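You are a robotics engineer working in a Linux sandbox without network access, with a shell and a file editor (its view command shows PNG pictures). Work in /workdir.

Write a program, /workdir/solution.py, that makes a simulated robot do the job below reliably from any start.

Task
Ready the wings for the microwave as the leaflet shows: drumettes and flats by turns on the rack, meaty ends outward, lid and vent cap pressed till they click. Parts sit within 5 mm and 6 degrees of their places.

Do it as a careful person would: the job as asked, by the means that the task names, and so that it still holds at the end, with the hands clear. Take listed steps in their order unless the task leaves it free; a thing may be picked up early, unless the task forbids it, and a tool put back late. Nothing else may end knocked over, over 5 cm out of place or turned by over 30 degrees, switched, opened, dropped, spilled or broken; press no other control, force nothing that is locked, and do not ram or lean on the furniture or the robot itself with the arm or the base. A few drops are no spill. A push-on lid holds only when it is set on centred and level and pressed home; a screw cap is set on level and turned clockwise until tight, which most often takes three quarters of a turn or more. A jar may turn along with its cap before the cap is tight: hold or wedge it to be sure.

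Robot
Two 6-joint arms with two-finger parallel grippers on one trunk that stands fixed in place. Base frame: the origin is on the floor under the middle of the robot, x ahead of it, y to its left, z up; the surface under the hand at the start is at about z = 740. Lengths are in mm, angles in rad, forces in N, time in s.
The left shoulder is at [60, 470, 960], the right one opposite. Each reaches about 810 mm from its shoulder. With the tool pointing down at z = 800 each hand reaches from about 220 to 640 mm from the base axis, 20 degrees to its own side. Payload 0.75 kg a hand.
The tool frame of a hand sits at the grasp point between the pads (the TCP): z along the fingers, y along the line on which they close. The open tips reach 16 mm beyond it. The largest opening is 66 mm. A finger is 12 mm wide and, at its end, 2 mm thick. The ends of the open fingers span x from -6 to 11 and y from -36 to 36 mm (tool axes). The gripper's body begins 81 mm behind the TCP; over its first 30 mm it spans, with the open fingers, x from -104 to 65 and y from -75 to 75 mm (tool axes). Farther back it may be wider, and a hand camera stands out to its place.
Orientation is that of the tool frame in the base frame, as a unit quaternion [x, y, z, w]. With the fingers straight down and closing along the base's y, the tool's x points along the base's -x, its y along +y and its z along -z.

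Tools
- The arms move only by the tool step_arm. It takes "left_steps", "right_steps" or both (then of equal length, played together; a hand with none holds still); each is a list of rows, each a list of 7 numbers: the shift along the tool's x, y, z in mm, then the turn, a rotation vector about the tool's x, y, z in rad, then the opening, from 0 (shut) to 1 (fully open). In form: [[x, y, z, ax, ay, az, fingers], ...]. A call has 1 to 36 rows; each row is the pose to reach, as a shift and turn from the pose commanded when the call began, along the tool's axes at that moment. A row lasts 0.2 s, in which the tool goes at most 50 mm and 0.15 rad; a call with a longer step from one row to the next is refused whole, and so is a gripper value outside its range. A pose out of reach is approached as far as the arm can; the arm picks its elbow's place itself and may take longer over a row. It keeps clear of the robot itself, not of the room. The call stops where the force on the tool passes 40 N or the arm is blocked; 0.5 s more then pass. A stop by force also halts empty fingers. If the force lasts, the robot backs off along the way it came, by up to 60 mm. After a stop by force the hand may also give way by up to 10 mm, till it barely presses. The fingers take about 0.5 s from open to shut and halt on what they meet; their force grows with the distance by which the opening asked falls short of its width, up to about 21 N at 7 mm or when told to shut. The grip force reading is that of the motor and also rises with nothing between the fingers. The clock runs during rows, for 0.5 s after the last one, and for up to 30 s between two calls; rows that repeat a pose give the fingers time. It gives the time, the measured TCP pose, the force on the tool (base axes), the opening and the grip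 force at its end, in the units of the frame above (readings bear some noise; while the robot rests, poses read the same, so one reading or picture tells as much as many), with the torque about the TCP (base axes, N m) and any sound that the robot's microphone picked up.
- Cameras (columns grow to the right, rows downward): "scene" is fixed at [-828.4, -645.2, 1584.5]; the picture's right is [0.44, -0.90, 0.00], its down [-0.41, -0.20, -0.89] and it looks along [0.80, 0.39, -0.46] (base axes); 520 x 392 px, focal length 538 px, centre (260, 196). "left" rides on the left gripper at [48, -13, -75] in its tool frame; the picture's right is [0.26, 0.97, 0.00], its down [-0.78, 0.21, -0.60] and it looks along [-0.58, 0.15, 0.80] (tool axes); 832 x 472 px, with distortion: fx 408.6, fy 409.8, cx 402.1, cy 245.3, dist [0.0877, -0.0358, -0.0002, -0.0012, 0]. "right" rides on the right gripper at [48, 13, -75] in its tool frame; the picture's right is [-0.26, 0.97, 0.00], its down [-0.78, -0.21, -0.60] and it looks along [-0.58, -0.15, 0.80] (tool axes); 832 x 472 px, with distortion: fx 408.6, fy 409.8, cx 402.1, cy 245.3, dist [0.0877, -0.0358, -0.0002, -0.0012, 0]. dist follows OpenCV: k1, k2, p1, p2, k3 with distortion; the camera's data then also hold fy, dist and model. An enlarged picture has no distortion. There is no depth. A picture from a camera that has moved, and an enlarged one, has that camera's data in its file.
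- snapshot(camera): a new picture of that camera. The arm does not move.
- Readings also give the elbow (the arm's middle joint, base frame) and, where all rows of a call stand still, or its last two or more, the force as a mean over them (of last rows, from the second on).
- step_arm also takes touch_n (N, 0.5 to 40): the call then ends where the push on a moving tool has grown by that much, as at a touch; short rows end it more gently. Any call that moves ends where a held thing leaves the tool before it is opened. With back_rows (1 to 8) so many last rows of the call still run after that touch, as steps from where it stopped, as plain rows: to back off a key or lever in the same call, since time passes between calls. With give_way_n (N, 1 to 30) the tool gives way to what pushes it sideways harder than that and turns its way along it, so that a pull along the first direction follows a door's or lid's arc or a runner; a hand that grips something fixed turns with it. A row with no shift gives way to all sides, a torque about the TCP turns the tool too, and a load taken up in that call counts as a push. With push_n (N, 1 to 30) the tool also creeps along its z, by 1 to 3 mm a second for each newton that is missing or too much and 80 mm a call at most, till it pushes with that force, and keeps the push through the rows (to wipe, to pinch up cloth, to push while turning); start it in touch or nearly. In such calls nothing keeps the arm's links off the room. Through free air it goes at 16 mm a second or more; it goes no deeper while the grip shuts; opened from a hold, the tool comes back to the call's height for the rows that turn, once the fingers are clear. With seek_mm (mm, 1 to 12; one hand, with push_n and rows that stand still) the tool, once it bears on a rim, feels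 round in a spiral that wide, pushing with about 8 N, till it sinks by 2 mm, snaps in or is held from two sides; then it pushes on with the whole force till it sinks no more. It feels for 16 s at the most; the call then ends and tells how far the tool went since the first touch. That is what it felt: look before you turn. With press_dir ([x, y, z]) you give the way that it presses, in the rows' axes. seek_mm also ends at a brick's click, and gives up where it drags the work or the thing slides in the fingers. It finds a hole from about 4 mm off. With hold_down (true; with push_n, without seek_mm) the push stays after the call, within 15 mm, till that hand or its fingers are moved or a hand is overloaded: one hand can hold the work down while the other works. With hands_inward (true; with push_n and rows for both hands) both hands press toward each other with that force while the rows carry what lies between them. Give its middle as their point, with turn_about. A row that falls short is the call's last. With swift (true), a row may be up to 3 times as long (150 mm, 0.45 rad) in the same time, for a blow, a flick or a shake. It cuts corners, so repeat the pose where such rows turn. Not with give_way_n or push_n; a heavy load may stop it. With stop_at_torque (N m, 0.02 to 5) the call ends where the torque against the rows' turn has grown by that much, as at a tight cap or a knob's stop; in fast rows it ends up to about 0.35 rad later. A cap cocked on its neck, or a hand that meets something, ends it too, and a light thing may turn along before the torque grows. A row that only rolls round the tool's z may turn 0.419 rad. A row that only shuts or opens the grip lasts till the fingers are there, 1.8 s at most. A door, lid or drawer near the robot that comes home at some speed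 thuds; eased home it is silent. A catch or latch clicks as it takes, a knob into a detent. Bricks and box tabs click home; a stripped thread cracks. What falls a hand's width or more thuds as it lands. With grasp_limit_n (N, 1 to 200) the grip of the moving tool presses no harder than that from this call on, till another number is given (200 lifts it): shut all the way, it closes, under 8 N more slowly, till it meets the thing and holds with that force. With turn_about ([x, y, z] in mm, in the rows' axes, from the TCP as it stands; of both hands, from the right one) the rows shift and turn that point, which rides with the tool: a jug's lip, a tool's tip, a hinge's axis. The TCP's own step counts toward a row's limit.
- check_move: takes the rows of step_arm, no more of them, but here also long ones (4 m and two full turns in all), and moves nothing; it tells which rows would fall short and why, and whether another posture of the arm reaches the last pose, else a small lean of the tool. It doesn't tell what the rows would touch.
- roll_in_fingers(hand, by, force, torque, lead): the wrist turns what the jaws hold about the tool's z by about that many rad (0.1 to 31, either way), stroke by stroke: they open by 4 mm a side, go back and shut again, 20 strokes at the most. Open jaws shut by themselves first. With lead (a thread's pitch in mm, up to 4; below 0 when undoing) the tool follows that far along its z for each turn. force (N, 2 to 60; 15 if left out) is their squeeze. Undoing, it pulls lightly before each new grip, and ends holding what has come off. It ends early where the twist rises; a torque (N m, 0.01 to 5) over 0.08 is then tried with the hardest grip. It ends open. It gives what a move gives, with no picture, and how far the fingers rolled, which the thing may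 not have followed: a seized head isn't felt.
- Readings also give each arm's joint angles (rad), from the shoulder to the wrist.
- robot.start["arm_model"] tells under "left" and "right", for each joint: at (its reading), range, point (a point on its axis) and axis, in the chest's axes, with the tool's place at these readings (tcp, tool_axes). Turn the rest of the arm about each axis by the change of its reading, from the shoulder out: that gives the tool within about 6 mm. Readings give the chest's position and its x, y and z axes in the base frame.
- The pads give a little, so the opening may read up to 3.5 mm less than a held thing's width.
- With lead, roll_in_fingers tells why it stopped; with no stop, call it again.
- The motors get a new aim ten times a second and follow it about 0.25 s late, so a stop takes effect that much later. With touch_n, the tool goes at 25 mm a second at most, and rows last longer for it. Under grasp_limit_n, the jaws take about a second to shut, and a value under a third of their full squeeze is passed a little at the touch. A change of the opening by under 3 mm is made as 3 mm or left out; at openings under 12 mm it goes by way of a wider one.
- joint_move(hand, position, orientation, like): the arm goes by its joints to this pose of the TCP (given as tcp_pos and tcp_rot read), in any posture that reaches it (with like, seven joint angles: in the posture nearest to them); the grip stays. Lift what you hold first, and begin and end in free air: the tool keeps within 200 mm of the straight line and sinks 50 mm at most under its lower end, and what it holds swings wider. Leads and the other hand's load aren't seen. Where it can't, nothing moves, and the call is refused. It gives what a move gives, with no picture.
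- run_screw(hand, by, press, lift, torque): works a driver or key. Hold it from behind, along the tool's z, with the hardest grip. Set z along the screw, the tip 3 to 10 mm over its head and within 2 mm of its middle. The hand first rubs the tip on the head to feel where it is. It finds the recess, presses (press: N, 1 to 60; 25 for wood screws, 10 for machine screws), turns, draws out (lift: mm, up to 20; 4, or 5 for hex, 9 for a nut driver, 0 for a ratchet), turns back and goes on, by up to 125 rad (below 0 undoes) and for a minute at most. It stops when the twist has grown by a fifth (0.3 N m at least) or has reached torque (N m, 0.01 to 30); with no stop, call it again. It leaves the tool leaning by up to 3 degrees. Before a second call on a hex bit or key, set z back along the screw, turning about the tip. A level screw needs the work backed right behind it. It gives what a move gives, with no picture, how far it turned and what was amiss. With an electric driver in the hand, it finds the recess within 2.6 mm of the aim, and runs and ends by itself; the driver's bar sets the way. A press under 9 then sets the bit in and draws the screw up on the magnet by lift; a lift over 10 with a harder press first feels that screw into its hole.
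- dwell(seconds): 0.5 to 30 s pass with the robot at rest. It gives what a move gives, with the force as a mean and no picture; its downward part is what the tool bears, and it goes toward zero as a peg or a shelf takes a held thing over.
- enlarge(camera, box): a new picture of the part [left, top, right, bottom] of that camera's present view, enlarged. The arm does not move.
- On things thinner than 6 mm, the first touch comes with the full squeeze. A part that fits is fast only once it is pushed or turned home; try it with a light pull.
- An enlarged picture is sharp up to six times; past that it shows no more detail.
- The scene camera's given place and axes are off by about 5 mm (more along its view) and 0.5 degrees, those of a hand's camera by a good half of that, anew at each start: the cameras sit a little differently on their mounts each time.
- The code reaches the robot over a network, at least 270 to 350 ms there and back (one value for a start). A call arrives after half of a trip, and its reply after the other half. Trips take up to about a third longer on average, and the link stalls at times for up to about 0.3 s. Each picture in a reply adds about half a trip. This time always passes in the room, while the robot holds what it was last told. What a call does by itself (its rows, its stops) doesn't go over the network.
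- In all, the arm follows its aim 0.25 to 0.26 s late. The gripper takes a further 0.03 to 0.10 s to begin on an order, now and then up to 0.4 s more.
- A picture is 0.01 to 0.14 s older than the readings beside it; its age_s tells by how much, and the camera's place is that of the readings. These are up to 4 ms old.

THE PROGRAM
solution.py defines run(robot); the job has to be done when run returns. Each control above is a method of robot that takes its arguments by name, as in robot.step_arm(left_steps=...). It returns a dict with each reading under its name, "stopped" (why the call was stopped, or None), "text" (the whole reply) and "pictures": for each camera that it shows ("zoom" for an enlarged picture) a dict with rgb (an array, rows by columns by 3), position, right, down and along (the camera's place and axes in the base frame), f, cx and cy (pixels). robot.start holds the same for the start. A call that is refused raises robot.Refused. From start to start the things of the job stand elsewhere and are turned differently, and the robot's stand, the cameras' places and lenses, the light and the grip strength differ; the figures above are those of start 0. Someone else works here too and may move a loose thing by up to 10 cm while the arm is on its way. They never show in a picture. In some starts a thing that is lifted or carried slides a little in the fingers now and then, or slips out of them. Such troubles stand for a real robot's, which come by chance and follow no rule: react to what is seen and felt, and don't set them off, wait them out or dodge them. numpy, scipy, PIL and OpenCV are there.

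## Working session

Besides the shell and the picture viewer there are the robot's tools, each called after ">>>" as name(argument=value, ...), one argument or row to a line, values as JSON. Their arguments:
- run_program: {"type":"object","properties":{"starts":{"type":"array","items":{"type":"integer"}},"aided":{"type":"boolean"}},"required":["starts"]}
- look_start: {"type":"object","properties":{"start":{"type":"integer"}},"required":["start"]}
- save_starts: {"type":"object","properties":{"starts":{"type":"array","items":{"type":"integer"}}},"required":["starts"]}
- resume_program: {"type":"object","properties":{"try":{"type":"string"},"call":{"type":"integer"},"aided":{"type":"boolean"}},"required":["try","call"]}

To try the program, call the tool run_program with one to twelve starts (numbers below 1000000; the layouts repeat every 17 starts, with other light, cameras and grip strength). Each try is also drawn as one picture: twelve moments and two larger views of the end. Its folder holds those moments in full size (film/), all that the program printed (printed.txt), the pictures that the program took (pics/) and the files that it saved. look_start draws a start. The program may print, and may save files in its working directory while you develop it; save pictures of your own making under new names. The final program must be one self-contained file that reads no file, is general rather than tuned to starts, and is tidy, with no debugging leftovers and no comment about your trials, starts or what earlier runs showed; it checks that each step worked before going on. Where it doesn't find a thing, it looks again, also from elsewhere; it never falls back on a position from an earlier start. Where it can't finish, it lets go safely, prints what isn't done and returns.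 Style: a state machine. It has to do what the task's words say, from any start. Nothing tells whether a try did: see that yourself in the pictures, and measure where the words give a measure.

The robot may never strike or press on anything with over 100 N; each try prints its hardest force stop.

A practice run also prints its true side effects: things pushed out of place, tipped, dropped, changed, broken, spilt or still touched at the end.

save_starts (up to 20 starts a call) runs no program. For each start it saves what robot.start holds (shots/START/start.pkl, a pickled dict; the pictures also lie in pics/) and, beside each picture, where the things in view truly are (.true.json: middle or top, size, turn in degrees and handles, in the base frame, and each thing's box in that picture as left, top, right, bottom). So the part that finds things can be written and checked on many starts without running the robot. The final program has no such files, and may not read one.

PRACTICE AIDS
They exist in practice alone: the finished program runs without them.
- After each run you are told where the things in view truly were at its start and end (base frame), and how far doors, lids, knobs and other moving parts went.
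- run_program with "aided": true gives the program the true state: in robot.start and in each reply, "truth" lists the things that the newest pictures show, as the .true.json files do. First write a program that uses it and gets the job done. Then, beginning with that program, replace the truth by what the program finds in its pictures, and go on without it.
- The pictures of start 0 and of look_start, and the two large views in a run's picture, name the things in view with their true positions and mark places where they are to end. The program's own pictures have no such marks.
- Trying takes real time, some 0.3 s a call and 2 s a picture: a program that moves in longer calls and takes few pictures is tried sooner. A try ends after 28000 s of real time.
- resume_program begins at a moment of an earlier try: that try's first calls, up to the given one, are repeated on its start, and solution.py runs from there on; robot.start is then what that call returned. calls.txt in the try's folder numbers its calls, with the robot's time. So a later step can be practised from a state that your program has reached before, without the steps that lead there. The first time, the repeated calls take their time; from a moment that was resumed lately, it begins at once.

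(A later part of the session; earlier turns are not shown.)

```bash
cd /workdir; ls runs; cut -c1-210 runs/018*/trace.txt | head -230
```

```text
002_start0
003_start7
004_start0
005_start16
006_start0
007_start0
007_start17
008_start16
008_start33
008_start50
009_start3
009_start8
010_start16
010_start9
011_start0
012_start1
012_start5
013_start5
014_start2
015_start7
016_start7
016_start9
017_start0
018_start0
0 L-1 STATE looking round cpu 1
5 L0   sight left rack [681.5 315.3 740. ] err [ 0.5 13.3  0. ] yaw 2.6 tilt 0.0/0 0.87/298
8 L1   sight left rack [684.9 301.7 740. ] err [ 3.9 -0.3  0. ] yaw -0.0 tilt 0.0/0 0.90/476
11 L2   sight left rack [683.8 300.4 740. ] err [ 2.8 -1.6  0. ] yaw -0.3 tilt 0.0/0 0.77/484
15 L3   sight left rack [682.9 300.4 740. ] err [ 1.9 -1.6  0. ] yaw -0.2 tilt 0.0/0 0.81/535
19 L4   sight left rack [682.7 300.5 740. ] err [ 1.7 -1.5  0. ] yaw -0.4 tilt 0.0/0 0.84/509
22 L5   sight left rack [682.2 300.5 740. ] err [ 1.2 -1.5  0. ] yaw -0.3 tilt 0.0/0 0.81/527
26 L6   sight left rack [682.4 300.7 740. ] err [ 1.4 -1.3  0. ] yaw -0.4 tilt 0.0/0 0.80/534
29 L7   sight left rack [682.6 300.8 740. ] err [ 1.6 -1.2  0. ] yaw -0.3 tilt 0.0/0 0.88/558
34 L8   sight left rack [682.7 301.  740. ] err [ 1.7 -1.   0. ] yaw -0.3 tilt 0.0/0 0.88/400
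40 L9   sight right dish [560.9   1.5 740. ] err [-4.1 -1.5  0. ] yaw 1.4 tilt 0.0/0 0.97/38
43 L10   sight right dish [569.4  -8.  740. ] err [  4.4 -11.    0. ] yaw 0.8 tilt 0.0/0 0.96/68
46 L11   sight right dish [570.2  -6.2 740. ] err [ 5.2 -9.2  0. ] yaw 1.0 tilt 0.0/0 0.97/115
49 L12   sight right dish [568.6  -5.3 740. ] err [ 3.6 -8.3  0. ] yaw 0.9 tilt 0.0/0 0.97/106
52 L13   sight right dish [568.9  -5.2 740. ] err [ 3.9 -8.2  0. ] yaw 0.9 tilt 0.0/0 0.96/112
55 L14   sight right dish [569.4  -4.9 740. ] err [ 4.4 -7.9  0. ] yaw 0.9 tilt 0.0/0 0.94/111
59 L15   sight right dish [569.4  -4.8 740. ] err [ 4.4 -7.8  0. ] yaw 0.9 tilt 0.0/0 0.97/78
63 L16   sight right dish [569.   -4.5 740. ] err [ 4.  -7.5  0. ] yaw 0.9 tilt 0.0/0 0.95/95
66 L17   sight right dish [569.4  -4.5 740. ] err [ 4.4 -7.5  0. ] yaw 0.9 tilt 0.0/0 0.94/104
69 L18   sight right lid None 0.00/0 0.00/0
69 L18   sight right pot None 
69 L18   sight right cover [ 508.2 -318.   740. ] err [ 1.2 -7.   0. ] yaw -6.0 tilt 0.0/0 0.64/103
69 L18   sight right cap None 0.00/0 0.00/0
72 L19   sight right lid [ 308.2 -298.5  740. ] err [ 1.2 -5.5  0. ] yaw 12.0 tilt 0.0/0 0.97/63
72 L19   sight right pot None 
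72 L19   sight right cap None 0.42/47 0.04/1 0.00/0
75 L20   sight right pot None 
75 L20   sight right cap [ 321.5 -391.7  740. ] err [-0.5 -5.7  0. ] yaw 0.3 tilt 0.0/0 0.63/66
78 L21   sight right pot None 
81 L22   sight right pot None 0.49/42 0.23/20 0.23/20
84 L23   sight right pot None 0.10/7
89 L24   sight left pot None 0.07/6 0.21/18 0.08/7
92 L25   sight left pot [330.9 112.8 740. ] err [ 0.9 -1.2  0. ] yaw 7.0 tilt 0.0/0 0.73/63
92 L25 STATE rack in the dish cpu 10
97 L26   sight right dish [569.2  -5.2 740. ] err [ 4.2 -8.2  0. ] yaw 0.9 tilt 0.0/0 0.99/78
111 L30   sight right dish [569.   -5.2 740. ] err [ 4.  -8.2  0. ] yaw 0.8 tilt 0.0/0 0.95/78
111 L30 approach right dish tool [473. -23. 778.] lean 11 q [0.83 1.21 0.69 0.01 1.06 0.11]
115 L30  reached [ 0.37 -0.25  0.4   0.05  0.12  0.52]
120 L30 dragged right [-155.  -30.]
124 L31   sight right dish [417.7 -34.8 740. ] err [ 4.7 -5.8  0. ] yaw 2.8 tilt 0.0/0 0.94/73
139 L35   sight left dish [414.2 -28.6 740. ] err [1.2 0.4 0. ] yaw 2.8 tilt 0.0/0 0.99/79
144 L36   sight right dish [417.6 -34.9 740. ] err [ 4.6 -5.9  0. ] yaw 2.8 tilt 0.0/0 1.00/79
149 L37   sight left rack [686.  294.1 740. ] err [ 5.  -7.9  0. ] yaw -0.3 tilt 0.0/0 0.89/508
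153 L38   sight left rack [685.7 294.7 740. ] err [ 4.7 -7.3  0. ] yaw -0.2 tilt 0.0/0 0.79/249
153 L38 approach left rack tool [685. 295. 766.] lean 19 q [-0.27  1.28  0.61 -0.    0.93 -0.05]
158 L38  reached [ 0.09 -0.49  0.97  0.17  0.18 -0.01]
160 L39   held rack [ 8.5 -0.6 24.5] [685.2 293.7 740.7] err [ 5.2 -6.3  0.7] yaw -0.2 tilt 0.1/0 0.74/140 0.76/143 w 52.5
165 L40   held rack [ 8.5 -0.6 24.4] [416.6 -36.1 797.4] err [ 4.6 -7.1  1.4] yaw -0.2 tilt 0.4/0 0.69/131 0.69/131 w 52.5
168 L41   sight right dish [416.4 -35.2 740. ] err [ 3.4 -6.2  0. ] yaw 2.8 tilt 0.0/0 0.89/57
168 L41   witness True [416.4 -35.2 740. ] err [ 3.4 -6.2  0. ] yaw 2.8 tilt 0.0/0 
170 L42   held rack [ 8.5 -0.6 24.4] [417.  -34.  777.6] err [ 5.  -6.   0.6] yaw -0.2 tilt 0.1/0 0.73/138 0.76/144 w 52.5
173 L43   sight right dish [416.1 -35.8 740. ] err [ 3.1 -6.8  0. ] yaw 2.8 tilt 0.0/0 0.83/71
173 L43   witness True [416.1 -35.8 740. ] err [ 3.1 -6.8  0. ] yaw 2.8 tilt 0.0/0 
179 L44   held rack [ 8.5 -0.6 24.5] [416.8 -36.2 745.5] err [ 4.8 -6.2  0.5] yaw 0.3 tilt 0.3/0 0.76/144 0.72/136 w 52.5
179 L44  lowered True [ 0.62 -0.43  0.51  0.27 -0.09 16.28] q [-1.03  1.19  0.75  0.27  0.98 -0.93] F [3.4, -6.7, -0.1]
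188 L45   sight right dish [417.7 -35.1 740. ] err [ 4.7 -6.1  0. ] yaw 2.8 tilt 0.0/0 0.99/72
188 L45   sight right rack [416.5 -36.3 745. ] err [ 4.5 -6.3  0. ] yaw -0.2 tilt 0.0/0 0.85/461
188 L45 STATE sauce pot in the hub cpu 16
191 L46   sight right rack [416.4 -36.6 745. ] err [ 4.4 -6.6  0. ] yaw -0.2 tilt 0.0/0 0.87/483
206 L50   sight left pot [334.8 107.1 740. ] err [ 4.8 -6.9  0. ] yaw 7.0 tilt 0.0/0 0.69/59
210 L51   sight left pot [334.2 107.7 740. ] err [ 4.2 -6.3  0. ] yaw 7.0 tilt 0.0/0 0.77/66
210 L51 approach left pot tool [334. 107. 785.] lean 13 q [-0.92  0.68  1.7  -0.01  0.53 -0.05]
217 L51  reached [-0.69  0.94  0.44 -0.05  0.02  0.01]
219 L52   held pot [ 8.9 -0.5 45.2] [334.1 107.4 739.9] err [ 5.1 -6.6 -0.1] yaw 7.0 tilt 0.1/0 0.73/40 0.67/37 w 45.2
224 L53   held pot [ 9.1 -0.5 45.2] [417.  -35.6 791.9] err [ 5.  -6.6 -0.1] yaw 7.3 tilt 0.6/0 0.65/36 0.56/31 w 45.2
224 L53   sight left rack [417.  -36.3 745. ] err [ 5.  -6.3  0. ] yaw 0.3 tilt 0.0/0 0.83/137
226 L54   held pot [ 9.1 -0.7 45.2] [415.6 -35.2 772.7] err [ 4.6 -6.2  0.7] yaw 7.1 tilt 0.3/0 0.64/35 0.58/32 w 45.2
226 L54   sight left rack [416.7 -36.3 745. ] err [ 4.7 -6.3  0. ] yaw 0.3 tilt 0.0/0 0.76/114
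232 L55   held pot [ 9.1 -0.6 45. ] [417.  -35.3 748.9] err [ 5.  -6.3 -0.1] yaw 6.9 tilt 0.2/0 0.82/45 0.75/41 w 45.2
232 L55  lowered True [ 0.35  1.   -0.14 -0.15 -0.06 -0.06] q [-0.96  1.14  0.76  0.01  1.01 -0.09] F [1.0, -2.7, 3.9]
241 L56   sight right rack [416.6 -36.2 745. ] err [ 4.6 -6.2  0. ] yaw -0.2 tilt 0.0/0 0.87/463
241 L56   sight right pot None 0.51/44 0.49/42
244 L57   sight right rack [416.3 -36.2 745. ] err [ 4.3 -6.2  0. ] yaw -0.2 tilt 0.0/0 0.83/444
244 L57   sight right pot None 0.51/44 0.49/42
247 L58   sight right rack [416.  -36.2 745. ] err [ 4.  -6.2  0. ] yaw -0.2 tilt 0.0/0 0.87/466
247 L58   sight right pot None 0.49/42 0.49/42
247 L58 SETBACK the pot does not sit right
247 L58 STATE sauce pot in the hub cpu 21
250 L59   sight right rack [416.2 -36.3 745. ] err [ 4.2 -6.3  0. ] yaw -0.2 tilt 0.0/0 0.90/517
262 L63   sight right pot None 0.52/45 0.53/46
265 L64   sight right pot None 0.52/45 0.52/45
268 L65   sight right pot None 0.44/38 0.49/42
271 L66   sight right pot None 0.49/42 0.47/40
274 L67   sight right pot None 0.00/0
277 L68   sight right pot None 0.00/0
280 L69   sight right pot None 0.52/45 0.52/45 0.35/30 0.26/22
283 L70   sight right pot None 1.00/3 0.20/17
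288 L71   sight left pot [417.6 -34.2 751.3] err [ 5.6 -5.2  2.3] yaw 6.9 tilt 1.0/0 0.81/39
293 L72   sight right pot None 0.51/44 0.51/44
296 L73   sight right pot [416.6 -36.8 750.9] err [ 4.6 -7.8  1.9] yaw 7.0 tilt 0.5/0 0.53/46 0.56/48
300 L74   sight right pot None 0.53/46 0.55/47
300 L74 SETBACK the pot is no longer where it was
300 L74 STATE sauce pot in the hub cpu 25
304 L75   sight right rack [415.9 -36.3 745. ] err [ 3.9 -6.3  0. ] yaw -0.2 tilt 0.0/0 0.87/487
316 L79   sight right pot None 0.52/45 0.52/45
319 L80   sight right pot None 0.52/45 0.49/42
322 L81   sight right pot None 0.51/41 0.49/39
325 L82   sight right pot None 0.53/46 0.53/46
328 L83   sight right pot None 0.00/0
331 L84   sight right pot None 0.00/0
334 L85   sight right pot None 0.51/44 0.51/44 0.28/24 0.37/32
337 L86   sight right pot None 1.00/6 0.21/18
342 L87   sight left pot [418.2 -34.7 750.9] err [ 6.2 -5.7  1.9] yaw 7.0 tilt 1.1/0 0.72/34
347 L88   sight right pot None 0.53/46 0.51/44
350 L89   sight right pot [416.8 -36.9 751.1] err [ 4.8 -7.9  2.1] yaw 7.0 tilt 0.7/0 0.45/39 0.57/49
354 L90   sight right pot None 0.45/39 0.49/42
354 L90 SETBACK the pot is no longer where it was
354 L90 STATE sauce pot in the hub cpu 30
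358 L91   sight right rack [415.8 -36.4 745. ] err [ 3.8 -6.4  0. ] yaw -0.2 tilt 0.0/0 0.89/495
370 L95   sight right pot None 0.53/46 0.53/46
373 L96   sight right pot None 0.50/43 0.50/43
376 L97   sight right pot None 0.49/39 0.49/39
379 L98   sight right pot None 0.52/45 0.52/45
382 L99   sight right pot None 0.00/0
385 L100   sight right pot None 0.00/0
388 L101   sight right pot None 0.50/43 0.50/43 0.35/30 0.30/26
391 L102   sight right pot None 1.00/6 0.22/19
396 L103   sight left pot [417.8 -35.  750.3] err [ 5.8 -6.   1.3] yaw 7.0 tilt 0.8/0 0.77/36
401 L104   sight right pot None 0.53/46 0.53/46
404 L105   sight right pot [416.8 -36.8 751.1] err [ 4.8 -7.8  2.1] yaw 7.0 tilt 0.5/0 0.57/49
408 L106   sight right pot None 0.49/42 0.49/42
408 L106 SETBACK the pot is no longer where it was
408 L106 STATE sauce pot in the hub cpu 34
412 L107   sight right rack [416.1 -36.6 745. ] err [ 4.1 -6.6  0. ] yaw -0.2 tilt 0.0/0 0.88/495
424 L111   sight right pot None 0.51/44 0.51/44
427 L112   sight right pot None 0.51/44 0.51/44
430 L113   sight right pot None 0.47/37 0.47/37
433 L114   sight right pot None 0.53/46 0.53/46
436 L115   sight right pot None 0.00/0
439 L116   sight right pot None 0.00/0
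442 L117   sight right pot None 0.52/45 0.53/46 0.38/33 0.21/18
445 L118   sight right pot None 1.00/8 0.20/17
450 L119   sight left pot [416.6 -35.3 750.1] err [ 4.6 -6.3  1.1] yaw 7.0 tilt 1.0/0 0.64/30
455 L120   sight right pot None 0.51/44 0.50/43
458 L121   sight right pot None 0.53/46 0.51/44
463 L122   sight left pot [417.5 -34.5 750.5] err [ 5.5 -5.5  1.5] yaw 7.0 tilt 0.8/0 0.72/43
468 L123   sight right pot None 0.52/45 0.53/46
471 L124   sight right pot None 0.55/47 0.45/39
476 L125   sight left pot None 0.00/0 0.26/22 0.21/18 0.21/18
479 L126   sight left pot None 0.00/0
482 L127   sight left pot [416.  -35.8 750.3] err [ 4.  -6.8  1.3] yaw 7.0 tilt 0.7/0 0.69/59
487 L128   sight right pot None 0.55/47 0.55/47
490 L129   sight right pot None 0.51/44 0.51/44
495 L130   sight left pot [415.6 -36.2 748. ] err [ 3.6 -7.2 -1. ] yaw 7.0 tilt 2.6/0 0.78/59
500 L131   sight right pot None 0.52/45 0.52/45
503 L132   sight right pot None 0.41/35 0.43/37
503 L132 SETBACK the pot is not to be seen
503 L132 STATE sauce pot in the hub cpu 41
506 L133   sight right rack [416.1 -36.5 745. ] err [ 4.1 -6.5  0. ] yaw -0.1 tilt 0.0/0 0.87/489
518 L137   sight right pot None 0.55/47 0.48/41
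521 L138   sight right pot None 0.42/36 0.50/43
524 L139   sight right pot None 0.49/41 0.49/41
527 L140   sight right pot None 0.44/38 0.44/38
530 L141   sight right pot None 0.00/0
533 L142   sight right pot None 0.00/0
536 L143   sight right pot None 0.45/39 0.51/44 0.35/30 0.21/18
539 L144   sight right pot None 1.00/5 0.24/21
544 L145   sight left pot [417.  -35.1 750.5] err [ 5.  -6.1  1.5] yaw 7.0 tilt 0.8/0 0.64/28
549 L146   sight right pot None 0.50/43 0.51/44
552 L147   sight right pot None 0.55/47 0.48/41
557 L148   sight left pot [417.  -34.3 750.8] err [ 5.  -5.3  1.8] yaw 7.0 tilt 0.8/0 0.75/46
562 L149   sight right pot None 0.50/43 0.51/44
565 L150   sight right pot [416.8 -36.7 750.9] err [ 4.8 -7.7  1.9] yaw 7.0 tilt 0.3/0 0.56/48
569 L151   sight right pot [416.9 -36.2 749.4] err [ 4.9 -7.2  0.4] yaw 7.0 tilt 0.1/0 0.56/48
569 L151 approach right pot tool [417. -34. 793.] lean 0 q [ 0.88  1.15  0.74  0.04  1.25 -0.92]
574 L151  reached [ 0.6   0.23  0.31  0.35 -0.27  0.06]
576 L152   held pot [ 2.6  0.1 44.7] [417.7 -37.1 748.7] err [ 5.7 -7.1 -0.3] yaw 7.0 tilt 0.7/0 0.59/35 0.61/36 w 45.1
579 L153   held pot [ 2.6  0.2 44.7] [415.8 -38.4 792.6] err [ 5.8 -7.4  0.6] yaw 7.0 tilt 0.5/1 0.49/29 0.50/29 w 45.1
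579 L153   sight right rack [416.8 -35.9 745. ] err [ 3.8 -5.9  0. ] yaw -0.2 tilt 0.0/0 0.70/105
581 L154   held pot [ 2.6  0.4 44.6] [415.6 -35.2 776.3] err [ 5.6 -7.2  0.3] yaw 7.9 tilt 0.1/1 0.53/31 0.54/32 w 45.1
581 L154   sight right rack [416.6 -35.6 745. ] err [ 3.6 -5.6  0. ] yaw -0.2 tilt 0.0/0 0.71/123
585 L155   held pot [ 2.5  0.5 44.6] [416.8 -36.7 748.7] err [ 4.8 -7.7 -0.3] yaw 7.2 tilt 0.4/1 0.60/35 0.55/32 w 45.1
585 L155  lowered True [ 0.2  -1.17 -0.26  0.45  0.01  0.18] q [ 0.89  1.13  0.78  0.03  1.22 -0.92] F [1.9, 1.5, 6.3]
592 L156   sight right rack [416.2 -35.8 745. ] err [ 3.2 -6.8  0. ] yaw -0.2 tilt 0.0/0 0.87/475
592 L156   sight right pot None 0.51/44 0.51/44
595 L157   sight right rack [416.3 -36.  745. ] err [ 3.3 -7.   0. ] yaw -0.2 tilt 0.0/0 0.81/434
595 L157   sight right pot [416.  -36.6 749. ] err [ 4.  -6.6  0. ] yaw 7.2 tilt 0.0/0 0.56/48
595 L157 STATE lid clicked on cpu 47
598 L158   sight right rack [416.3 -36.  745. ] err [ 3.3 -7.   0. ] yaw -0.2 tilt 0.0/0 0.87/494
614 L162   sight left dish [416.5 -36.5 740. ] err [ 3.5 -7.5  0. ] yaw 2.9 tilt 0.0/0 0.98/46
614 L162 approach left dish tool [364.  45. 777.] lean 0 q [-0.95  0.98  1.11 -0.01  1.05 -1.06]
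620 L162  reached [ 0.12 -0.2   0.19 -0.17 -0.22  0.43]
625 L162 dragged left [-10.  15.]
631 L163   sight right rack [408.3 -24.  745. ] err [ 4.3 -6.   0. ] yaw -0.5 tilt 0.0/0 0.87/494
644 L167   sight right lid [ 306.7 -299.1  740. ] err [-0.3 -6.1  0. ] yaw 12.0 tilt 0.0/0 0.97/57
649 L168   sight right lid [ 306.7 -299.1  740. ] err [-0.3 -6.1  0. ] yaw 12.0 tilt 0.0/0 0.94/65
649 L168 approach right lid tool [ 308. -298.  768.] lean 0 q [ 0.61  0.52  2.09  0.04  0.53 -0.02]
654 L168  reached [-0.15  0.11  1.27  0.32 -0.01  0.11]
656 L169   held lid [ 1.8  0.  29.6] [ 306.  -300.2  739.4] err [-0.  -6.2 -0.6] yaw 11.0 tilt 0.1/0 0.89/40 0.64/28 w 16.6
661 L170   held lid [ 2.5  0.2 28.5] [406.2 -26.9 819.8] err [ 3.2 -6.9  0.8] yaw 11.6 tilt 0.6/1 0.78/35 0.76/34 w 16.6
661 L170   sight right rack [408.1 -24.2 745. ] err [ 4.1 -6.2  0. ] yaw -0.6 tilt 0.0/0 0.76/142
663 L171   held lid [ 2.5  0.3 28.1] [406.8 -24.1 803. ] err [ 2.8 -7.1  1. ] yaw 11.8 tilt 0.1/0 0.75/33 0.82/37 w 16.6
663 L171   sight right rack [408.1 -24.1 745. ] err [ 4.1 -6.1  0. ] yaw -0.6 tilt 0.0/0 0.77/142
666 L172   held lid [ 3.9  0.4 27.4] [407.8 -24.7 792.8] err [ 2.8 -7.7  4.8] yaw 11.6 tilt 6.7/5 0.51/23 0.83/38 w 16.6
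667 L172  lowered False [-0.7  -0.43 14.27 -3.12  7.   -0.65] q [0.9  1.14 0.62 0.05 1.4  0.28] F [-6.9, -9.9, -0.3]
669 L173   held lid [ 3.9  0.4 27.4] [406.4 -27.4 799.7] err [ 3.4 -7.4  1.7] yaw 11.6 tilt 0.9/2 0.74/34 0.76/34 w 16.6
669 L173   sight right rack [408.4 -24.2 745. ] err [ 4.4 -6.2  0. ] yaw -0.6 tilt 0.0/0 0.73/128
672 L174   held lid [ 4.1  0.4 27.3] [408.4 -24.1 792.1] err [ 3.4 -7.1  2.1] yaw 12.0 tilt 0.8/1 0.78/35 0.84/38 w 16.6
672 L174  lowered True [0.31 0.75 2.06 0.79 0.06 0.  ] q [ 0.93  1.02  0.9  -0.02  1.1   0.33] F [2.4, 2.9, 6.4]
673 L174   !! heard: snap
674 L174  pressed 1 [(array([-4., -8., -1.]), array([403.5, -19.7, 831.2])), (array([2., 3., 6.]), array([403.8, -19.4, 819.1])), (array([ 6.,  7., 15.]), array([403.6, -19.9, 817.6])), (array([5., 8., 4.]), ar
681 L175   sight right rack [408.6 -23.4 745. ] err [ 3.6 -6.4  0. ] yaw -0.6 tilt 0.0/0 0.85/451
681 L175   sight right lid None 0.51/35 0.51/35
684 L176   sight right rack [408.7 -23.4 745. ] err [ 3.7 -6.4  0. ] yaw -0.6 tilt 0.0/0 0.81/427
684 L176   sight right lid [409.5 -22.6 790. ] err [ 4.5 -6.6  0. ] yaw 11.7 tilt 0.0/0 0.75/52
684 L176 STATE dish in reach of both arms cpu 52
687 L177   sight right rack [408.7 -23.4 745. ] err [ 3.7 -6.4  0. ] yaw -0.6 tilt 0.0/0 0.85/460
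702 L181   sight left rack [410.2 -23.7 745. ] err [ 5.2 -6.7  0. ] yaw -0.1 tilt 0.0/0 0.92/507
707 L182   sight right rack [408.8 -23.4 745. ] err [ 3.8 -6.4  0. ] yaw -0.6 tilt 0.0/0 0.85/454
707 L182 STATE drumettes on the rack cpu 54
712 L183   sight left rack [409.  -23.3 745. ] err [ 4.  -6.3  0. ] yaw -0.1 tilt 0.0/0 0.93/468
712 L183   sight left dish [408.6 -23.1 740. ] err [ 3.6 -6.1  0. ] yaw 2.9 tilt 0.0/0 1.00/73
715 L184   wing flat [463.6 261.2 743.7] err [ 3.6 -6.8 -0.3] yaw -0.4 tilt 0.5/0 sure 0.33
715 L184   wing flat [463.8 197.1 744.3] err [ 2.8 -6.9  0.3] yaw -0.4 tilt 0.4/0 sure 0.33
715 L184   wing flat [463.  325.2 744.4] err [ 3.  -6.8  0.4] yaw -0.5 tilt 0.3/0 sure 0.32
718 L185   wing drumette [370.6 388.4 744.3] err [ 3.6 -7.6  0.3] yaw -0.9 tilt 0.3/0 sure 0.50
718 L185   wing drumette [370.8 260.5 743.7] err [ 3.8 -7.5 -0.3] yaw -0.1 tilt 0.2/0 sure 0.31
718 L185   wing drumette [368.8 197.7 743.4] err [ 3.8 -6.3 -0.6] yaw -0.7 tilt 0.9/0 sure 0.39
718 L185   wing drumette [368.5 325.2 743.7] err [ 3.5 -6.8 -0.3] yaw -0.2 tilt 0.9/0 sure 0.44
718 L185   wing flat [463.7 261.2 744.1] err [ 3.7 -6.8  0.1] yaw -0.3 tilt 0.4/0 sure 0.27
718 L185   wing flat [463.4 389.3 743.9] err [ 3.4 -6.7 -0.1] yaw -0.2 tilt 0.3/0 sure 0.20
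718 L185   wing flat [463.6 197.1 744.1] err [ 2.6 -6.9  0.1] yaw -0.9 tilt 0.5/0 sure 0.24
722 L186   wing drumette [370.9 388.6 744.7] err [ 3.9 -7.4  0.7] yaw 0.1 tilt 1.2/0 sure 0.34
722 L186 approach left drumette tool [357. 388. 771.] lean 1 q [-0.25  0.5   2.11 -0.03  0.52 -0.34]
729 L186  reached [ 2.02 -0.29  0.78 -0.15 -0.72  0.15]
731 L187   held drumette [-9.5 -0.3 27.5] [371.2 387.3 744.8] err [ 4.2 -6.7  0.8] yaw -0.1 tilt 1.1/0 0.72/39 0.78/43 w 33.5
736 L188   held drumette [-8.3 -0.3 26.6] [344.4  12.6 780.3] err [ 2.4 -5.4  2.3] yaw 0.1 tilt 0.4/1 0.76/42 0.69/37 w 33.5
736 L188   sight left rack [409.4 -23.4 745. ] err [ 4.4 -6.4  0. ] yaw 0.0 tilt 0.0/0 0.75/88
738 L189   held drumette [-8.3 -0.4 25.9] [347.4  13.6 760.8] err [ 2.4 -5.4  2.8] yaw 0.0 tilt 0.8/1 0.74/40 0.74/40 w 33.5
738 L189   sight left rack [410.  -23.7 745. ] err [ 5.  -6.7  0. ] yaw 0.0 tilt 0.0/0 0.75/78
```

View /workdir/start0/pics/000_scene.png

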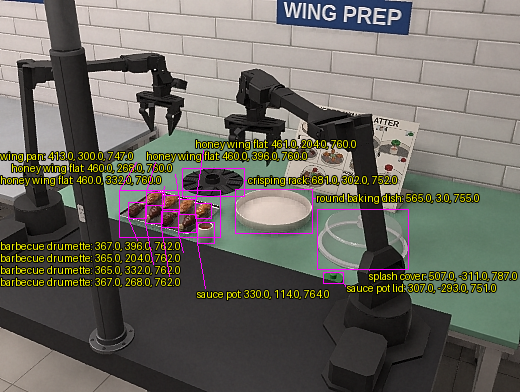

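```bash
cd /workdir; cut -c1-200 runs/018*/trace.txt | sed -n '231,420p'
```

```text
742 L190   held drumette [-8.6 -0.3 25.8] [349.1  10.5 750.3] err [ 3.1 -6.5  1.3] yaw 0.3 tilt 0.4/0 0.72/39 0.69/37 w 33.5
742 L190  lowered True [ 1.23 -0.22  2.33 -0.37  0.    0.26] q [-1.02  1.01  1.07  0.    1.04 -0.54] F [0.0, -0.6, 6.8]
745 L190 MOVED drumette corrections 0
745 L190 STATE drumettes on the rack cpu 57
749 L191   sight left rack [409.1 -23.3 745. ] err [ 4.1 -6.3  0. ] yaw -0.1 tilt 0.0/0 0.89/433
749 L191   sight left dish [408.7 -23.  740. ] err [ 3.7 -6.   0. ] yaw 2.9 tilt 0.0/0 0.99/72
749 L191   wing drumette [351.    9.8 748.2] err [ 5.  -7.2 -0.8] yaw -0.3 tilt 0.6/0 sure 0.42
755 L192   wing drumette [349.1  11.9 750.7] err [ 3.1 -5.1  1.7] yaw -0.8 tilt 0.8/0 sure 0.40
755 L192 approach right drumette tool [337.  19. 777.] lean 1 q [1.06 1.18 0.74 0.03 1.24 1.55]
762 L192  reached [-0.64 -0.59 -2.02 -1.47  0.65 -0.02]
764 L193   held drumette [-10.2   2.8  22.1] [348.2  13.7 752.7] err [ 2.2 -2.3  4.7] yaw -2.0 tilt 3.7/3 0.45/24 0.71/37 w 35.1
770 L194   held drumette [-10.2   3.3  22.3] [427.5 -91.9 781.9] err [ 4.5 -9.9  3.9] yaw -1.9 tilt 0.3/2 0.57/28 0.65/32 w 33.3
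770 L194   sight right rack None 0.50/81
770 L194   sight right dish [408.8 -23.4 740. ] err [ 3.8 -6.4  0. ] yaw 2.9 tilt 0.0/0 0.83/20
772 L195   held drumette [-10.2   3.3  22.3] [427.6 -92.  762.7] err [  4.6 -10.    3.7] yaw -2.2 tilt 0.5/2 0.67/33 0.69/33 w 33.3
772 L195   sight right rack None 0.36/45
772 L195   sight right dish None 1.00/14
772 L195 SETBACK the place for the drumette is not to be seen
781 L195 STATE drumettes on the rack cpu 60
787 L196   sight left rack [410.6 -20.4 745. ] err [ 4.6 -6.4  0. ] yaw 0.3 tilt 0.0/0 0.91/446
787 L196   sight left dish [409.  -23.2 740. ] err [ 4.  -6.2  0. ] yaw 2.9 tilt 0.0/0 0.99/72
787 L196   wing drumette [352.7  14.6 748.2] err [ 4.7 -6.4 -0.8] yaw 0.1 tilt 0.5/0 sure 0.54
793 L197   wing drumette [351.2  16.2 750.2] err [ 3.2 -4.8  1.2] yaw -0.5 tilt 0.8/0 sure 0.31
793 L197 approach right drumette tool [339.  22. 777.] lean 1 q [1.06 1.2  0.7  0.03 1.26 1.47]
797 L197  reached [ 0.37 -0.08  0.8   0.71 -0.5  -0.26]
799 L198   held drumette [-14.4   0.   27.4] [352.6  19.3 750.7] err [ 3.6 -4.7  1.7] yaw -0.7 tilt 0.9/0 0.52/26 0.60/30 w 33.5
805 L199   held drumette [-14.1   0.1  27.2] [430.4 -89.3 782.8] err [ 4.4 -9.3  2.8] yaw -1.1 tilt 0.3/1 0.63/32 0.63/32 w 33.5
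805 L199   sight right rack [410.  -19.1 745. ] err [ 4.  -6.1  0. ] yaw -0.5 tilt 0.0/0 0.62/72
807 L200   held drumette [-13.2   1.   26.3] [427.1 -89.6 765.2] err [  4.1 -10.6   3.2] yaw -1.5 tilt 3.7/1 0.57/29 0.76/39 w 33.5
807 L200   sight right rack [410.  -18.7 745. ] err [ 4.  -5.7  0. ] yaw -1.3 tilt 0.0/0 0.63/65
809 L201   held drumette [-13.5   1.   26.6] [425.9 -87.6 762.3] err [ 4.9 -9.6  3.3] yaw -2.0 tilt 0.3/3 0.61/31 0.63/32 w 33.5
809 L201   sight right rack [409.9 -18.5 745. ] err [ 3.9 -5.5  0. ] yaw -0.5 tilt 0.0/0 0.58/56
815 L202   held drumette [-14.    0.9  26.9] [428.7 -84.5 751.4] err [ 4.7 -8.5  3.4] yaw -1.4 tilt 1.2/4 0.67/33 0.76/37 w 33.5
815 L202  lowered True [ 0.98  2.72  3.43  1.06 -0.66 -0.9 ] q [ 0.78  0.98  1.13  0.06  0.96 -1.08] F [-7.3, -8.9, 5.3]
818 L202 MOVED drumette corrections 0
818 L202 STATE drumettes on the rack cpu 62
824 L203   sight left rack [411. -20. 745.] err [ 5. -7.  0.] yaw 0.1 tilt 0.0/0 0.91/426
824 L203   sight left dish [409.  -23.2 740. ] err [ 4.  -6.2  0. ] yaw 2.9 tilt 0.0/0 0.99/73
824 L203   wing drumette [430.6 -81.2 748.5] err [ 4.6 -6.2 -0.5] yaw -1.9 tilt 1.1/0 sure 0.23
830 L204   wing drumette [429.4 -83.3 749.8] err [ 3.4 -8.3  0.8] yaw -0.4 tilt 1.0/0 sure 0.30
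830 L204 approach right drumette tool [433. -96. 777.] lean 1 q [ 0.79  1.05  1.    0.03  1.11 -1.05]
836 L204  reached [-0.28 -0.28 -0.33  0.21  0.12  0.68]
838 L205   held drumette [-11.9   0.7  26.2] [431.5 -83.4 750.7] err [ 4.5 -9.4  1.7] yaw -0.6 tilt 0.7/0 0.73/37 0.75/38 w 33.5
841 L206   held drumette [-11.7   0.9  26. ] [427.9 -89.2 780.9] err [ 4.9 -9.2  1.9] yaw -0.7 tilt 0.6/0 0.67/34 0.71/36 w 33.5
841 L206   sight right rack [410.1 -18.6 745. ] err [ 4.1 -5.6  0. ] yaw -1.0 tilt 0.0/0 0.61/76
843 L207   held drumette [-11.5   0.9  26. ] [428.5 -88.2 763.8] err [ 4.5 -9.2  2.8] yaw -1.3 tilt 0.1/1 0.76/39 0.67/34 w 33.5
843 L207   sight right rack [410.  -18.8 745. ] err [ 4.  -5.8  0. ] yaw -0.8 tilt 0.0/0 0.58/67
849 L208   held drumette [-11.6   0.7  25.4] [428.1 -87.  750.2] err [ 5.1 -9.   1.2] yaw -0.8 tilt 0.4/0 0.63/33 0.65/34 w 33.8
849 L208  lowered True [ 0.7   0.59  2.21  0.33 -0.16 -0.02] q [ 0.78  1.02  1.06  0.04  1.04 -1.05] F [1.9, 2.7, 7.9]
852 L208 MOVED drumette corrections 1
852 L208 STATE drumettes on the rack cpu 64
858 L209   sight left rack [410.5 -19.5 745. ] err [ 4.5 -6.5  0. ] yaw 0.1 tilt 0.0/0 0.93/429
858 L209   sight left dish [408.5 -22.8 740. ] err [ 3.5 -5.8  0. ] yaw 2.9 tilt 0.0/0 0.99/73
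858 L209   wing drumette [427.6 -83.6 748.7] err [ 3.6 -5.6 -0.3] yaw -0.1 tilt 0.9/0 sure 0.26
864 L210   wing drumette [427.  -85.2 749.7] err [ 3.  -7.2  0.7] yaw -0.8 tilt 1.3/0 sure 0.42
864 L210 approach right drumette tool [431. -99. 776.] lean 1 q [ 0.78  1.04  1.02  0.05  1.1  -1.06]
871 L210  reached [-0.46 -0.9  -0.77 -0.24  0.4  -0.31]
873 L211   held drumette [-14.3   1.4  23.5] [424.4 -86.7 750.9] err [ 4.4 -8.7  1.9] yaw -1.7 tilt 1.3/1 0.64/30 0.71/34 w 32.5
876 L212   held drumette [-14.4   1.7  23.4] [427.1 -90.8 779.9] err [ 4.1 -9.8  2.9] yaw -1.6 tilt 0.9/2 0.70/33 0.68/32 w 32.5
876 L212   sight right rack [405.1 -19.9 745. ] err [ 3.1 -4.9  0. ] yaw -1.5 tilt 0.0/0 0.65/84
878 L213   held drumette [-13.8   1.7  23.2] [419.8 -89.  766.1] err [ 3.8 -9.   2.1] yaw -1.1 tilt 0.4/2 0.60/28 0.57/27 w 32.5
878 L213   sight right rack [404.9 -19.5 745. ] err [ 2.9 -4.5  0. ] yaw -1.4 tilt 0.0/0 0.64/82
883 L214   held drumette [-14.    1.4  23.2] [418.8 -89.1 751. ] err [ 3.8 -8.1  3. ] yaw -0.9 tilt 1.3/2 0.73/35 0.69/33 w 32.6
883 L214  lowered True [-0.4  -0.06  2.97  1.11 -0.73  0.45] q [ 0.78  0.98  1.14  0.05  0.99 -0.94] F [-2.2, -3.2, 10.0]
886 L214 MOVED drumette corrections 2
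886 L214 STATE drumettes on the rack cpu 66
892 L215   sight left rack [405.9 -25.3 745. ] err [ 3.9 -6.3  0. ] yaw 0.2 tilt 0.0/0 0.90/418
892 L215   sight left dish [408.8 -23.2 740. ] err [ 3.8 -6.2  0. ] yaw 2.9 tilt 0.0/0 1.00/76
892 L215   wing drumette [416.7 -89.8 748.9] err [ 4.7 -5.8 -0.1] yaw -2.4 tilt 1.5/0 sure 0.34
898 L216   wing drumette [415.6 -91.7 749.4] err [ 3.6 -7.7  0.4] yaw -0.8 tilt 1.5/0 sure 0.32
898 L216 approach right drumette tool [ 418. -105.  776.] lean 2 q [ 0.8   1.    1.1   0.03  1.07 -0.95]
905 L216  reached [-0.73 -0.53 -1.27  0.5   0.04  0.49]
907 L217   held drumette [-13.3  -0.1  23.7] [415. -93. 751.] err [ 4. -9.  2.] yaw -0.2 tilt 1.4/0 0.69/34 0.70/35 w 33.8
910 L218   held drumette [-12.8   0.1  23.3] [415.5 -96.8 781.1] err [ 4.5 -8.8  3.1] yaw -0.6 tilt 0.2/1 0.69/35 0.68/34 w 33.8
910 L218   sight right rack None 0.37/40
910 L218   sight right dish [408.1 -23.3 740. ] err [ 3.1 -6.3  0. ] yaw 2.9 tilt 0.0/0 0.89/24
912 L219   held drumette [-12.6   0.3  23.2] [414.7 -99.  760.9] err [ 3.7 -9.   2.9] yaw -1.1 tilt 0.6/1 0.68/34 0.66/33 w 33.8
912 L219   sight right rack None 0.44/32
912 L219   sight right dish None 0.42/13
912 L219 SETBACK the place for the drumette is not to be seen
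918 L219 STATE drumettes on the rack cpu 69
924 L220   sight left rack [405.8 -25.2 745. ] err [ 3.8 -6.2  0. ] yaw 0.2 tilt 0.0/0 0.92/420
924 L220   sight left dish [408.7 -23.1 740. ] err [ 3.7 -6.1  0. ] yaw 2.9 tilt 0.0/0 1.00/75
924 L220   wing drumette [417.1 -88.  748.7] err [ 5.1 -6.  -0.3] yaw -2.3 tilt 0.6/0 sure 0.36
930 L221   wing drumette [415.8 -89.2 749.7] err [ 3.8 -7.2  0.7] yaw -0.7 tilt 0.6/0 sure 0.29
930 L221 approach right drumette tool [ 419. -103.  776.] lean 1 q [ 0.8   0.99  1.1   0.04  1.05 -1.  ]
937 L221  reached [-0.84  0.27 -0.21  0.32  0.15  0.41]
939 L222   held drumette [-12.9  -0.   24.1] [413.5 -90.4 750.7] err [ 3.5 -8.4  1.7] yaw -0.6 tilt 0.5/0 0.69/35 0.76/38 w 33.9
942 L223   held drumette [-11.9   0.9  24.7] [416.2 -98.3 780.6] err [  3.2 -10.3   4.6] yaw -2.2 tilt 3.7/3 0.62/31 0.75/38 w 33.8
942 L223   sight right rack None 0.40/43
942 L223   sight right dish [408.2 -23.1 740. ] err [ 3.2 -6.1  0. ] yaw 2.9 tilt 0.0/0 0.90/26
944 L224   held drumette [-12.1   0.9  24.9] [415.7 -94.2 764.3] err [ 3.7 -9.2  3.3] yaw -1.1 tilt 0.1/3 0.66/33 0.69/34 w 33.8
944 L224   sight right rack None 0.41/43
944 L224   sight right dish [408.4 -23.6 740. ] err [ 3.4 -6.6  0. ] yaw 2.9 tilt 0.0/0 0.92/23
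947 L225   held drumette [-11.9   0.6  24.6] [420.  -93.8 751.7] err [ 4.  -8.8  3.7] yaw -1.1 tilt 0.5/4 0.63/31 0.63/31 w 33.8
947 L225  lowered True [ 3.07  2.09  3.69  0.51 -0.16  0.62] q [ 0.77  0.95  1.19  0.08  0.94 -1.05] F [-7.1, -7.6, 3.9]
950 L225 MOVED drumette corrections 4
950 L225 STATE drumettes on the rack cpu 71
956 L226   sight left rack [406.1 -24.9 745. ] err [ 4.1 -5.9  0. ] yaw 0.2 tilt 0.0/0 0.89/413
956 L226   sight left dish [409.  -22.9 740. ] err [ 4.  -5.9  0. ] yaw 2.9 tilt 0.0/0 1.00/74
956 L226   wing drumette [422.  -90.1 748.6] err [ 4.  -5.1 -0.4] yaw -2.0 tilt 1.4/0 sure 0.26
962 L227   wing drumette [420.5 -91.8 749.6] err [ 2.5 -6.8  0.6] yaw -1.6 tilt 1.3/0 sure 0.32
962 L227 approach right drumette tool [ 423. -106.  776.] lean 1 q [ 0.78  1.    1.09  0.06  1.07 -0.98]
968 L227  reached [ 0.17 -0.51 -0.33  0.17 -0.19 -0.05]
970 L228   held drumette [-12.6   0.9  25.9] [420.7 -93.2 750.9] err [ 3.7 -9.2  1.9] yaw -0.6 tilt 1.4/0 0.66/33 0.72/36 w 33.5
973 L229   held drumette [-12.3   1.1  25.6] [416.4 -96.5 781.1] err [ 3.4 -9.5  3.1] yaw -0.6 tilt 0.3/1 0.70/35 0.70/35 w 33.5
973 L229   sight right rack None 0.44/55
973 L229   sight right dish [408.  -22.9 740. ] err [ 3.  -5.9  0. ] yaw 2.9 tilt 0.0/0 0.93/25
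975 L230   held drumette [-12.1   1.1  25.5] [416.6 -95.5 764.5] err [ 3.6 -9.5  2.5] yaw -0.6 tilt 0.2/2 0.68/34 0.68/34 w 33.5
975 L230   sight right rack None 0.43/46
975 L230   sight right dish [407.7 -23.3 740. ] err [ 2.7 -6.3  0. ] yaw 2.9 tilt 0.0/0 0.75/18
979 L231   held drumette [-12.    0.9  25.3] [416.6 -94.9 750.6] err [ 3.6 -8.9  1.6] yaw -1.4 tilt 0.3/0 0.63/33 0.66/33 w 33.7
979 L231  lowered True [ 0.4   0.43  2.61  0.26 -0.2   0.36] q [ 0.79  0.97  1.15  0.04  1.01 -0.96] F [-1.4, -1.3, 7.8]
982 L231 MOVED drumette corrections 5
982 L231 STATE drumettes on the rack cpu 74
988 L232   sight left rack [405.9 -24.9 745. ] err [ 3.9 -6.9  0. ] yaw 0.3 tilt 0.0/0 0.88/403
988 L232   sight left dish [408.8 -23.  740. ] err [ 3.8 -6.   0. ] yaw 2.9 tilt 0.0/0 1.00/74
988 L232   wing drumette [417.2 -91.1 748.8] err [ 4.2 -6.1 -0.2] yaw -1.0 tilt 1.0/0 sure 0.29
991 L233   wing drumette [371.5 260.8 744.4] err [ 4.5 -7.2  0.4] yaw -0.7 tilt 0.9/0 sure 0.46
991 L233   wing drumette [369.9 325.6 744.3] err [ 4.9 -6.4  0.3] yaw -0.7 tilt 0.2/0 sure 0.32
991 L233   wing flat [463.8 389.4 744.2] err [ 3.8 -6.6  0.2] yaw -0.5 tilt 0.5/0 sure 0.16
991 L233   wing flat [464.3 197.5 744.4] err [ 3.3 -6.5  0.4] yaw -0.3 tilt 0.7/0 sure 0.34
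991 L233   wing flat [464.2 261.5 744.5] err [ 4.2 -6.5  0.5] yaw -0.2 tilt 0.4/0 sure 0.38
991 L233   wing flat [464.  325.2 744.5] err [ 4.  -6.8  0.5] yaw -0.6 tilt 0.7/0 sure 0.34
995 L234   wing drumette [371.7 260.2 744.9] err [ 4.7 -7.8  0.9] yaw 0.1 tilt 0.9/0 sure 0.28
995 L234 approach left drumette tool [360. 259. 772.] lean 20 q [-0.52  0.77  1.61 -0.17  1.08 -0.54]
1002 L234  reached [ 1.45  0.06  0.61 -0.41 -0.2   0.21]
1004 L235   held drumette [-18.6  -0.9  22.8] [371.7 260.1 744.7] err [ 4.7 -6.9  0.7] yaw 0.3 tilt 0.9/0 0.76/42 0.72/39 w 32.5
1010 L236   held drumette [-18.3  -1.1  22.4] [473.8 -12.3 779.5] err [ 3.8 -4.3  1.5] yaw 0.3 tilt 0.6/1 0.76/42 0.78/42 w 32.5
1010 L236   sight left rack [405.8 -24.6 745. ] err [ 3.8 -6.6  0. ] yaw 0.3 tilt 0.0/0 0.74/50
1012 L237   held drumette [-18.2  -0.9  22.2] [477.4 -12.8 764.2] err [ 4.4 -4.8  2.2] yaw 0.3 tilt 0.3/2 0.85/46 0.81/44 w 32.5
1012 L237   sight left rack [405.5 -24.7 745. ] err [ 3.5 -6.7  0. ] yaw 0.4 tilt 0.0/0 0.69/37
1018 L238   held drumette [-18.3  -0.7  22. ] [476.3 -14.1 750.1] err [ 4.3 -4.1  1.1] yaw -0.3 tilt 0.4/1 0.80/43 0.91/49 w 32.5
1018 L238  lowered True [ 0.78 -0.97  2.09  0.2  -0.29  0.3 ] q [-0.93  1.34  0.43  0.29  1.16  1.92] F [4.1, -3.6, 3.5]
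1021 L238 MOVED drumette corrections 5
1021 L238 STATE drumettes on the rack cpu 78
1026 L239   sight left rack [406.2 -24.8 745. ] err [ 4.2 -5.8  0. ] yaw 0.3 tilt 0.0/0 0.90/367
1026 L239   sight left dish [409.  -22.9 740. ] err [ 4.  -5.9  0. ] yaw 2.9 tilt 0.0/0 1.00/74
1026 L239   wing drumette [477.  -14.6 748.1] err [ 5.  -5.6 -0.9] yaw -0.3 tilt 0.0/2 sure 0.51
1026 L239   wing drumette [417.1 -90.8 749. ] err [ 4.1 -5.8 -0. ] yaw -0.7 tilt 1.1/0 sure 0.28
1029 L240   wing drumette [369.7 198.2 745. ] err [ 4.7 -5.8  1. ] yaw -0.1 tilt 1.2/0 sure 0.52
1029 L240   wing drumette [369.8 325.6 743.6] err [ 4.8 -6.4 -0.4] yaw -1.3 tilt 0.5/0 sure 0.50
1029 L240   wing flat [464.2 261.2 744.3] err [ 4.2 -6.8  0.3] yaw -0.3 tilt 0.1/0 sure 0.38
1029 L240   wing flat [464.  325.1 744.4] err [ 4.  -6.9  0.4] yaw -0.1 tilt 1.0/0 sure 0.31
1029 L240   wing flat [464.1 389.4 743.9] err [ 4.1 -6.6 -0.1] yaw -0.3 tilt 0.4/0 sure 0.32
1029 L240   wing flat [464.5 197.4 744.6] err [ 3.5 -6.6  0.6] yaw -0.4 tilt 0.4/0 sure 0.10
1033 L241   wing drumette [369.7 326.2 743.9] err [ 4.7 -5.8 -0.1] yaw 0.4 tilt 1.7/0 sure 0.36
1033 L241 approach left drumette tool [388. 327. 770.] lean 2 q [-0.39  0.62  1.88 -0.01  0.68 -0.49]
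1040 L241  reached [-0.98  0.7  -0.44 -0.32 -0.08  0.42]
1042 L242   held drumette [16.3 -0.5 25.8] [370.2 327.2 743.3] err [ 5.2 -5.8 -0.7] yaw 0.1 tilt 1.8/0 0.61/25 0.66/27 w 33.5
1048 L243   held drumette [16.9 -0.6 25.3] [338.1 -35.  779.7] err [ 3.1 -6.   2.7] yaw 0.6 tilt 0.5/3 0.75/30 0.77/30 w 33.5
1048 L243   sight left rack [407.1 -24.6 745. ] err [ 5.1 -5.6  0. ] yaw 0.3 tilt 0.0/0 0.60/79
1050 L244   held drumette [17.9 -0.5 24.2] [337.6 -35.8 764.4] err [ 4.6 -4.8  2.4] yaw 0.3 tilt 0.4/2 0.75/30 0.72/29 w 33.5
1050 L244   sight left rack None 0.55/68
1050 L244   sight left dish None 0.67/10
1050 L244 SETBACK the place for the drumette is not to be seen
1059 L244 STATE drumettes on the rack cpu 81
1063 L245   sight left rack [406.4 -25.2 745. ] err [ 4.4 -6.2  0. ] yaw 0.3 tilt 0.0/0 0.92/369
1063 L245   sight left dish [409.3 -23.3 740. ] err [ 4.3 -6.3  0. ] yaw 2.9 tilt 0.0/0 1.00/73
1063 L245   wing drumette [477.3 -14.9 748.4] err [ 5.3 -5.9 -0.6] yaw 0.1 tilt 0.5/2 sure 0.49
1063 L245   wing drumette [417.6 -91.5 748.8] err [ 4.6 -6.5 -0.2] yaw -1.3 tilt 1.1/0 sure 0.29
1066 L246   wing drumette [369.6 198.5 745.1] err [ 4.6 -5.5  1.1] yaw -0.1 tilt 0.4/0 sure 0.56
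1066 L246   wing drumette [372.8 325.5 743.4] err [ 4.8 -6.5 -0.6] yaw -1.7 tilt 0.4/0 sure 0.44
1066 L246   wing flat [464.1 261.6 744.1] err [ 4.1 -6.4  0.1] yaw -0.3 tilt 0.8/0 sure 0.46
1066 L246   wing flat [463.8 325.4 744.6] err [ 3.8 -6.6  0.6] yaw -0.5 tilt 0.5/0 sure 0.36
1066 L246   wing flat [464.2 389.7 743.8] err [ 4.2 -6.3 -0.2] yaw -0.1 tilt 0.5/0 sure 0.34
1066 L246   wing flat [464.2 197.8 745. ] err [ 3.2 -6.2  1. ] yaw -0.3 tilt 0.7/0 sure 0.26
1070 L247   wing drumette [372.8 325.6 744.3] err [ 4.8 -6.4  0.3] yaw 0.2 tilt 1.6/0 sure 0.28
1070 L247 approach left drumette tool [391. 327. 770.] lean 2 q [-0.39  0.62  1.87 -0.02  0.68 -0.5 ]
1077 L247  reached [-0.65 -0.05 -0.51 -0.36 -0.95  0.43]
1079 L248   held drumette [16.1 -0.3 24.6] [373.2 327.2 744.1] err [ 5.2 -5.8  0.1] yaw 0.8 tilt 1.7/0 0.62/26 0.68/28 w 33.8
1085 L249   held drumette [17.1 -0.4 23.6] [335.7 -34.1 780.8] err [ 3.7 -5.1  1.8] yaw -0.3 tilt 0.8/2 0.74/29 0.82/32 w 33.8
1085 L249   sight left rack [407.2 -24.7 745. ] err [ 5.2 -5.7  0. ] yaw 0.4 tilt 0.0/0 0.57/75
1087 L250   held drumette [17.4 -0.5 22.7] [338.1 -35.2 763.3] err [ 4.1 -5.2  3.3] yaw -0.3 tilt 0.3/2 0.78/31 0.80/32 w 33.8
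1087 L250   sight left rack [407.4 -24.8 745. ] err [ 5.4 -5.8  0. ] yaw 0.3 tilt 0.0/0 0.62/76
1093 L251   held drumette [17.1 -0.4 21.9] [335.1 -35.1 748.5] err [ 4.1 -5.1 -0.5] yaw -0.1 tilt 0.6/0 0.73/30 0.79/31 w 33.9
1093 L251  lowered True [-2.26  1.13  0.54  0.29  0.47  1.54] q [-1.09  1.19  0.72 -0.02  1.25  1.83] F [5.0, -8.0, 6.0]
1096 L251 MOVED drumette corrections 5
1096 L251 STATE drumettes on the rack cpu 84
1100 L252   sight left rack [406.9 -25.8 745. ] err [ 4.9 -6.8  0. ] yaw -0.1 tilt 0.0/0 0.92/318
1100 L252   sight left dish [409.3 -22.9 740. ] err [ 4.3 -5.9  0. ] yaw 2.9 tilt 0.0/0 0.99/73
1100 L252   wing drumette [477.5 -14.3 748.1] err [ 4.5 -5.3 -0.9] yaw 0.1 tilt 0.6/0 sure 0.30
1100 L252   wing drumette [336.6 -37.2 748.8] err [ 4.6 -6.2 -0.2] yaw -0.7 tilt 0.4/0 sure 0.52
1100 L252   wing drumette [419.4 -92.2 748.2] err [ 5.4 -6.2 -0.8] yaw -2.9 tilt 0.7/0 sure 0.33
1103 L253   wing drumette [370.2 198.6 744.9] err [ 5.2 -5.4  0.9] yaw -0.2 tilt 0.5/0 sure 0.58
1103 L253   wing flat [464.7 261.7 744.2] err [ 4.7 -6.3  0.2] yaw -0.2 tilt 0.2/0 sure 0.39
1103 L253   wing flat [464.5 325.6 744.3] err [ 4.5 -6.4  0.3] yaw -0.4 tilt 0.7/0 sure 0.35
1103 L253   wing flat [464.7 389.9 743.8] err [ 4.7 -6.1 -0.2] yaw -0.0 tilt 0.5/0 sure 0.33
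1103 L253   wing flat [464.7 197.9 745.1] err [ 3.7 -6.1  1.1] yaw -0.5 tilt 0.4/0 sure 0.27
1108 L254   wing drumette [372.  198.2 746.1] err [ 7.  -5.8  2.1] yaw -0.3 tilt 1.2/0 sure 0.50
```

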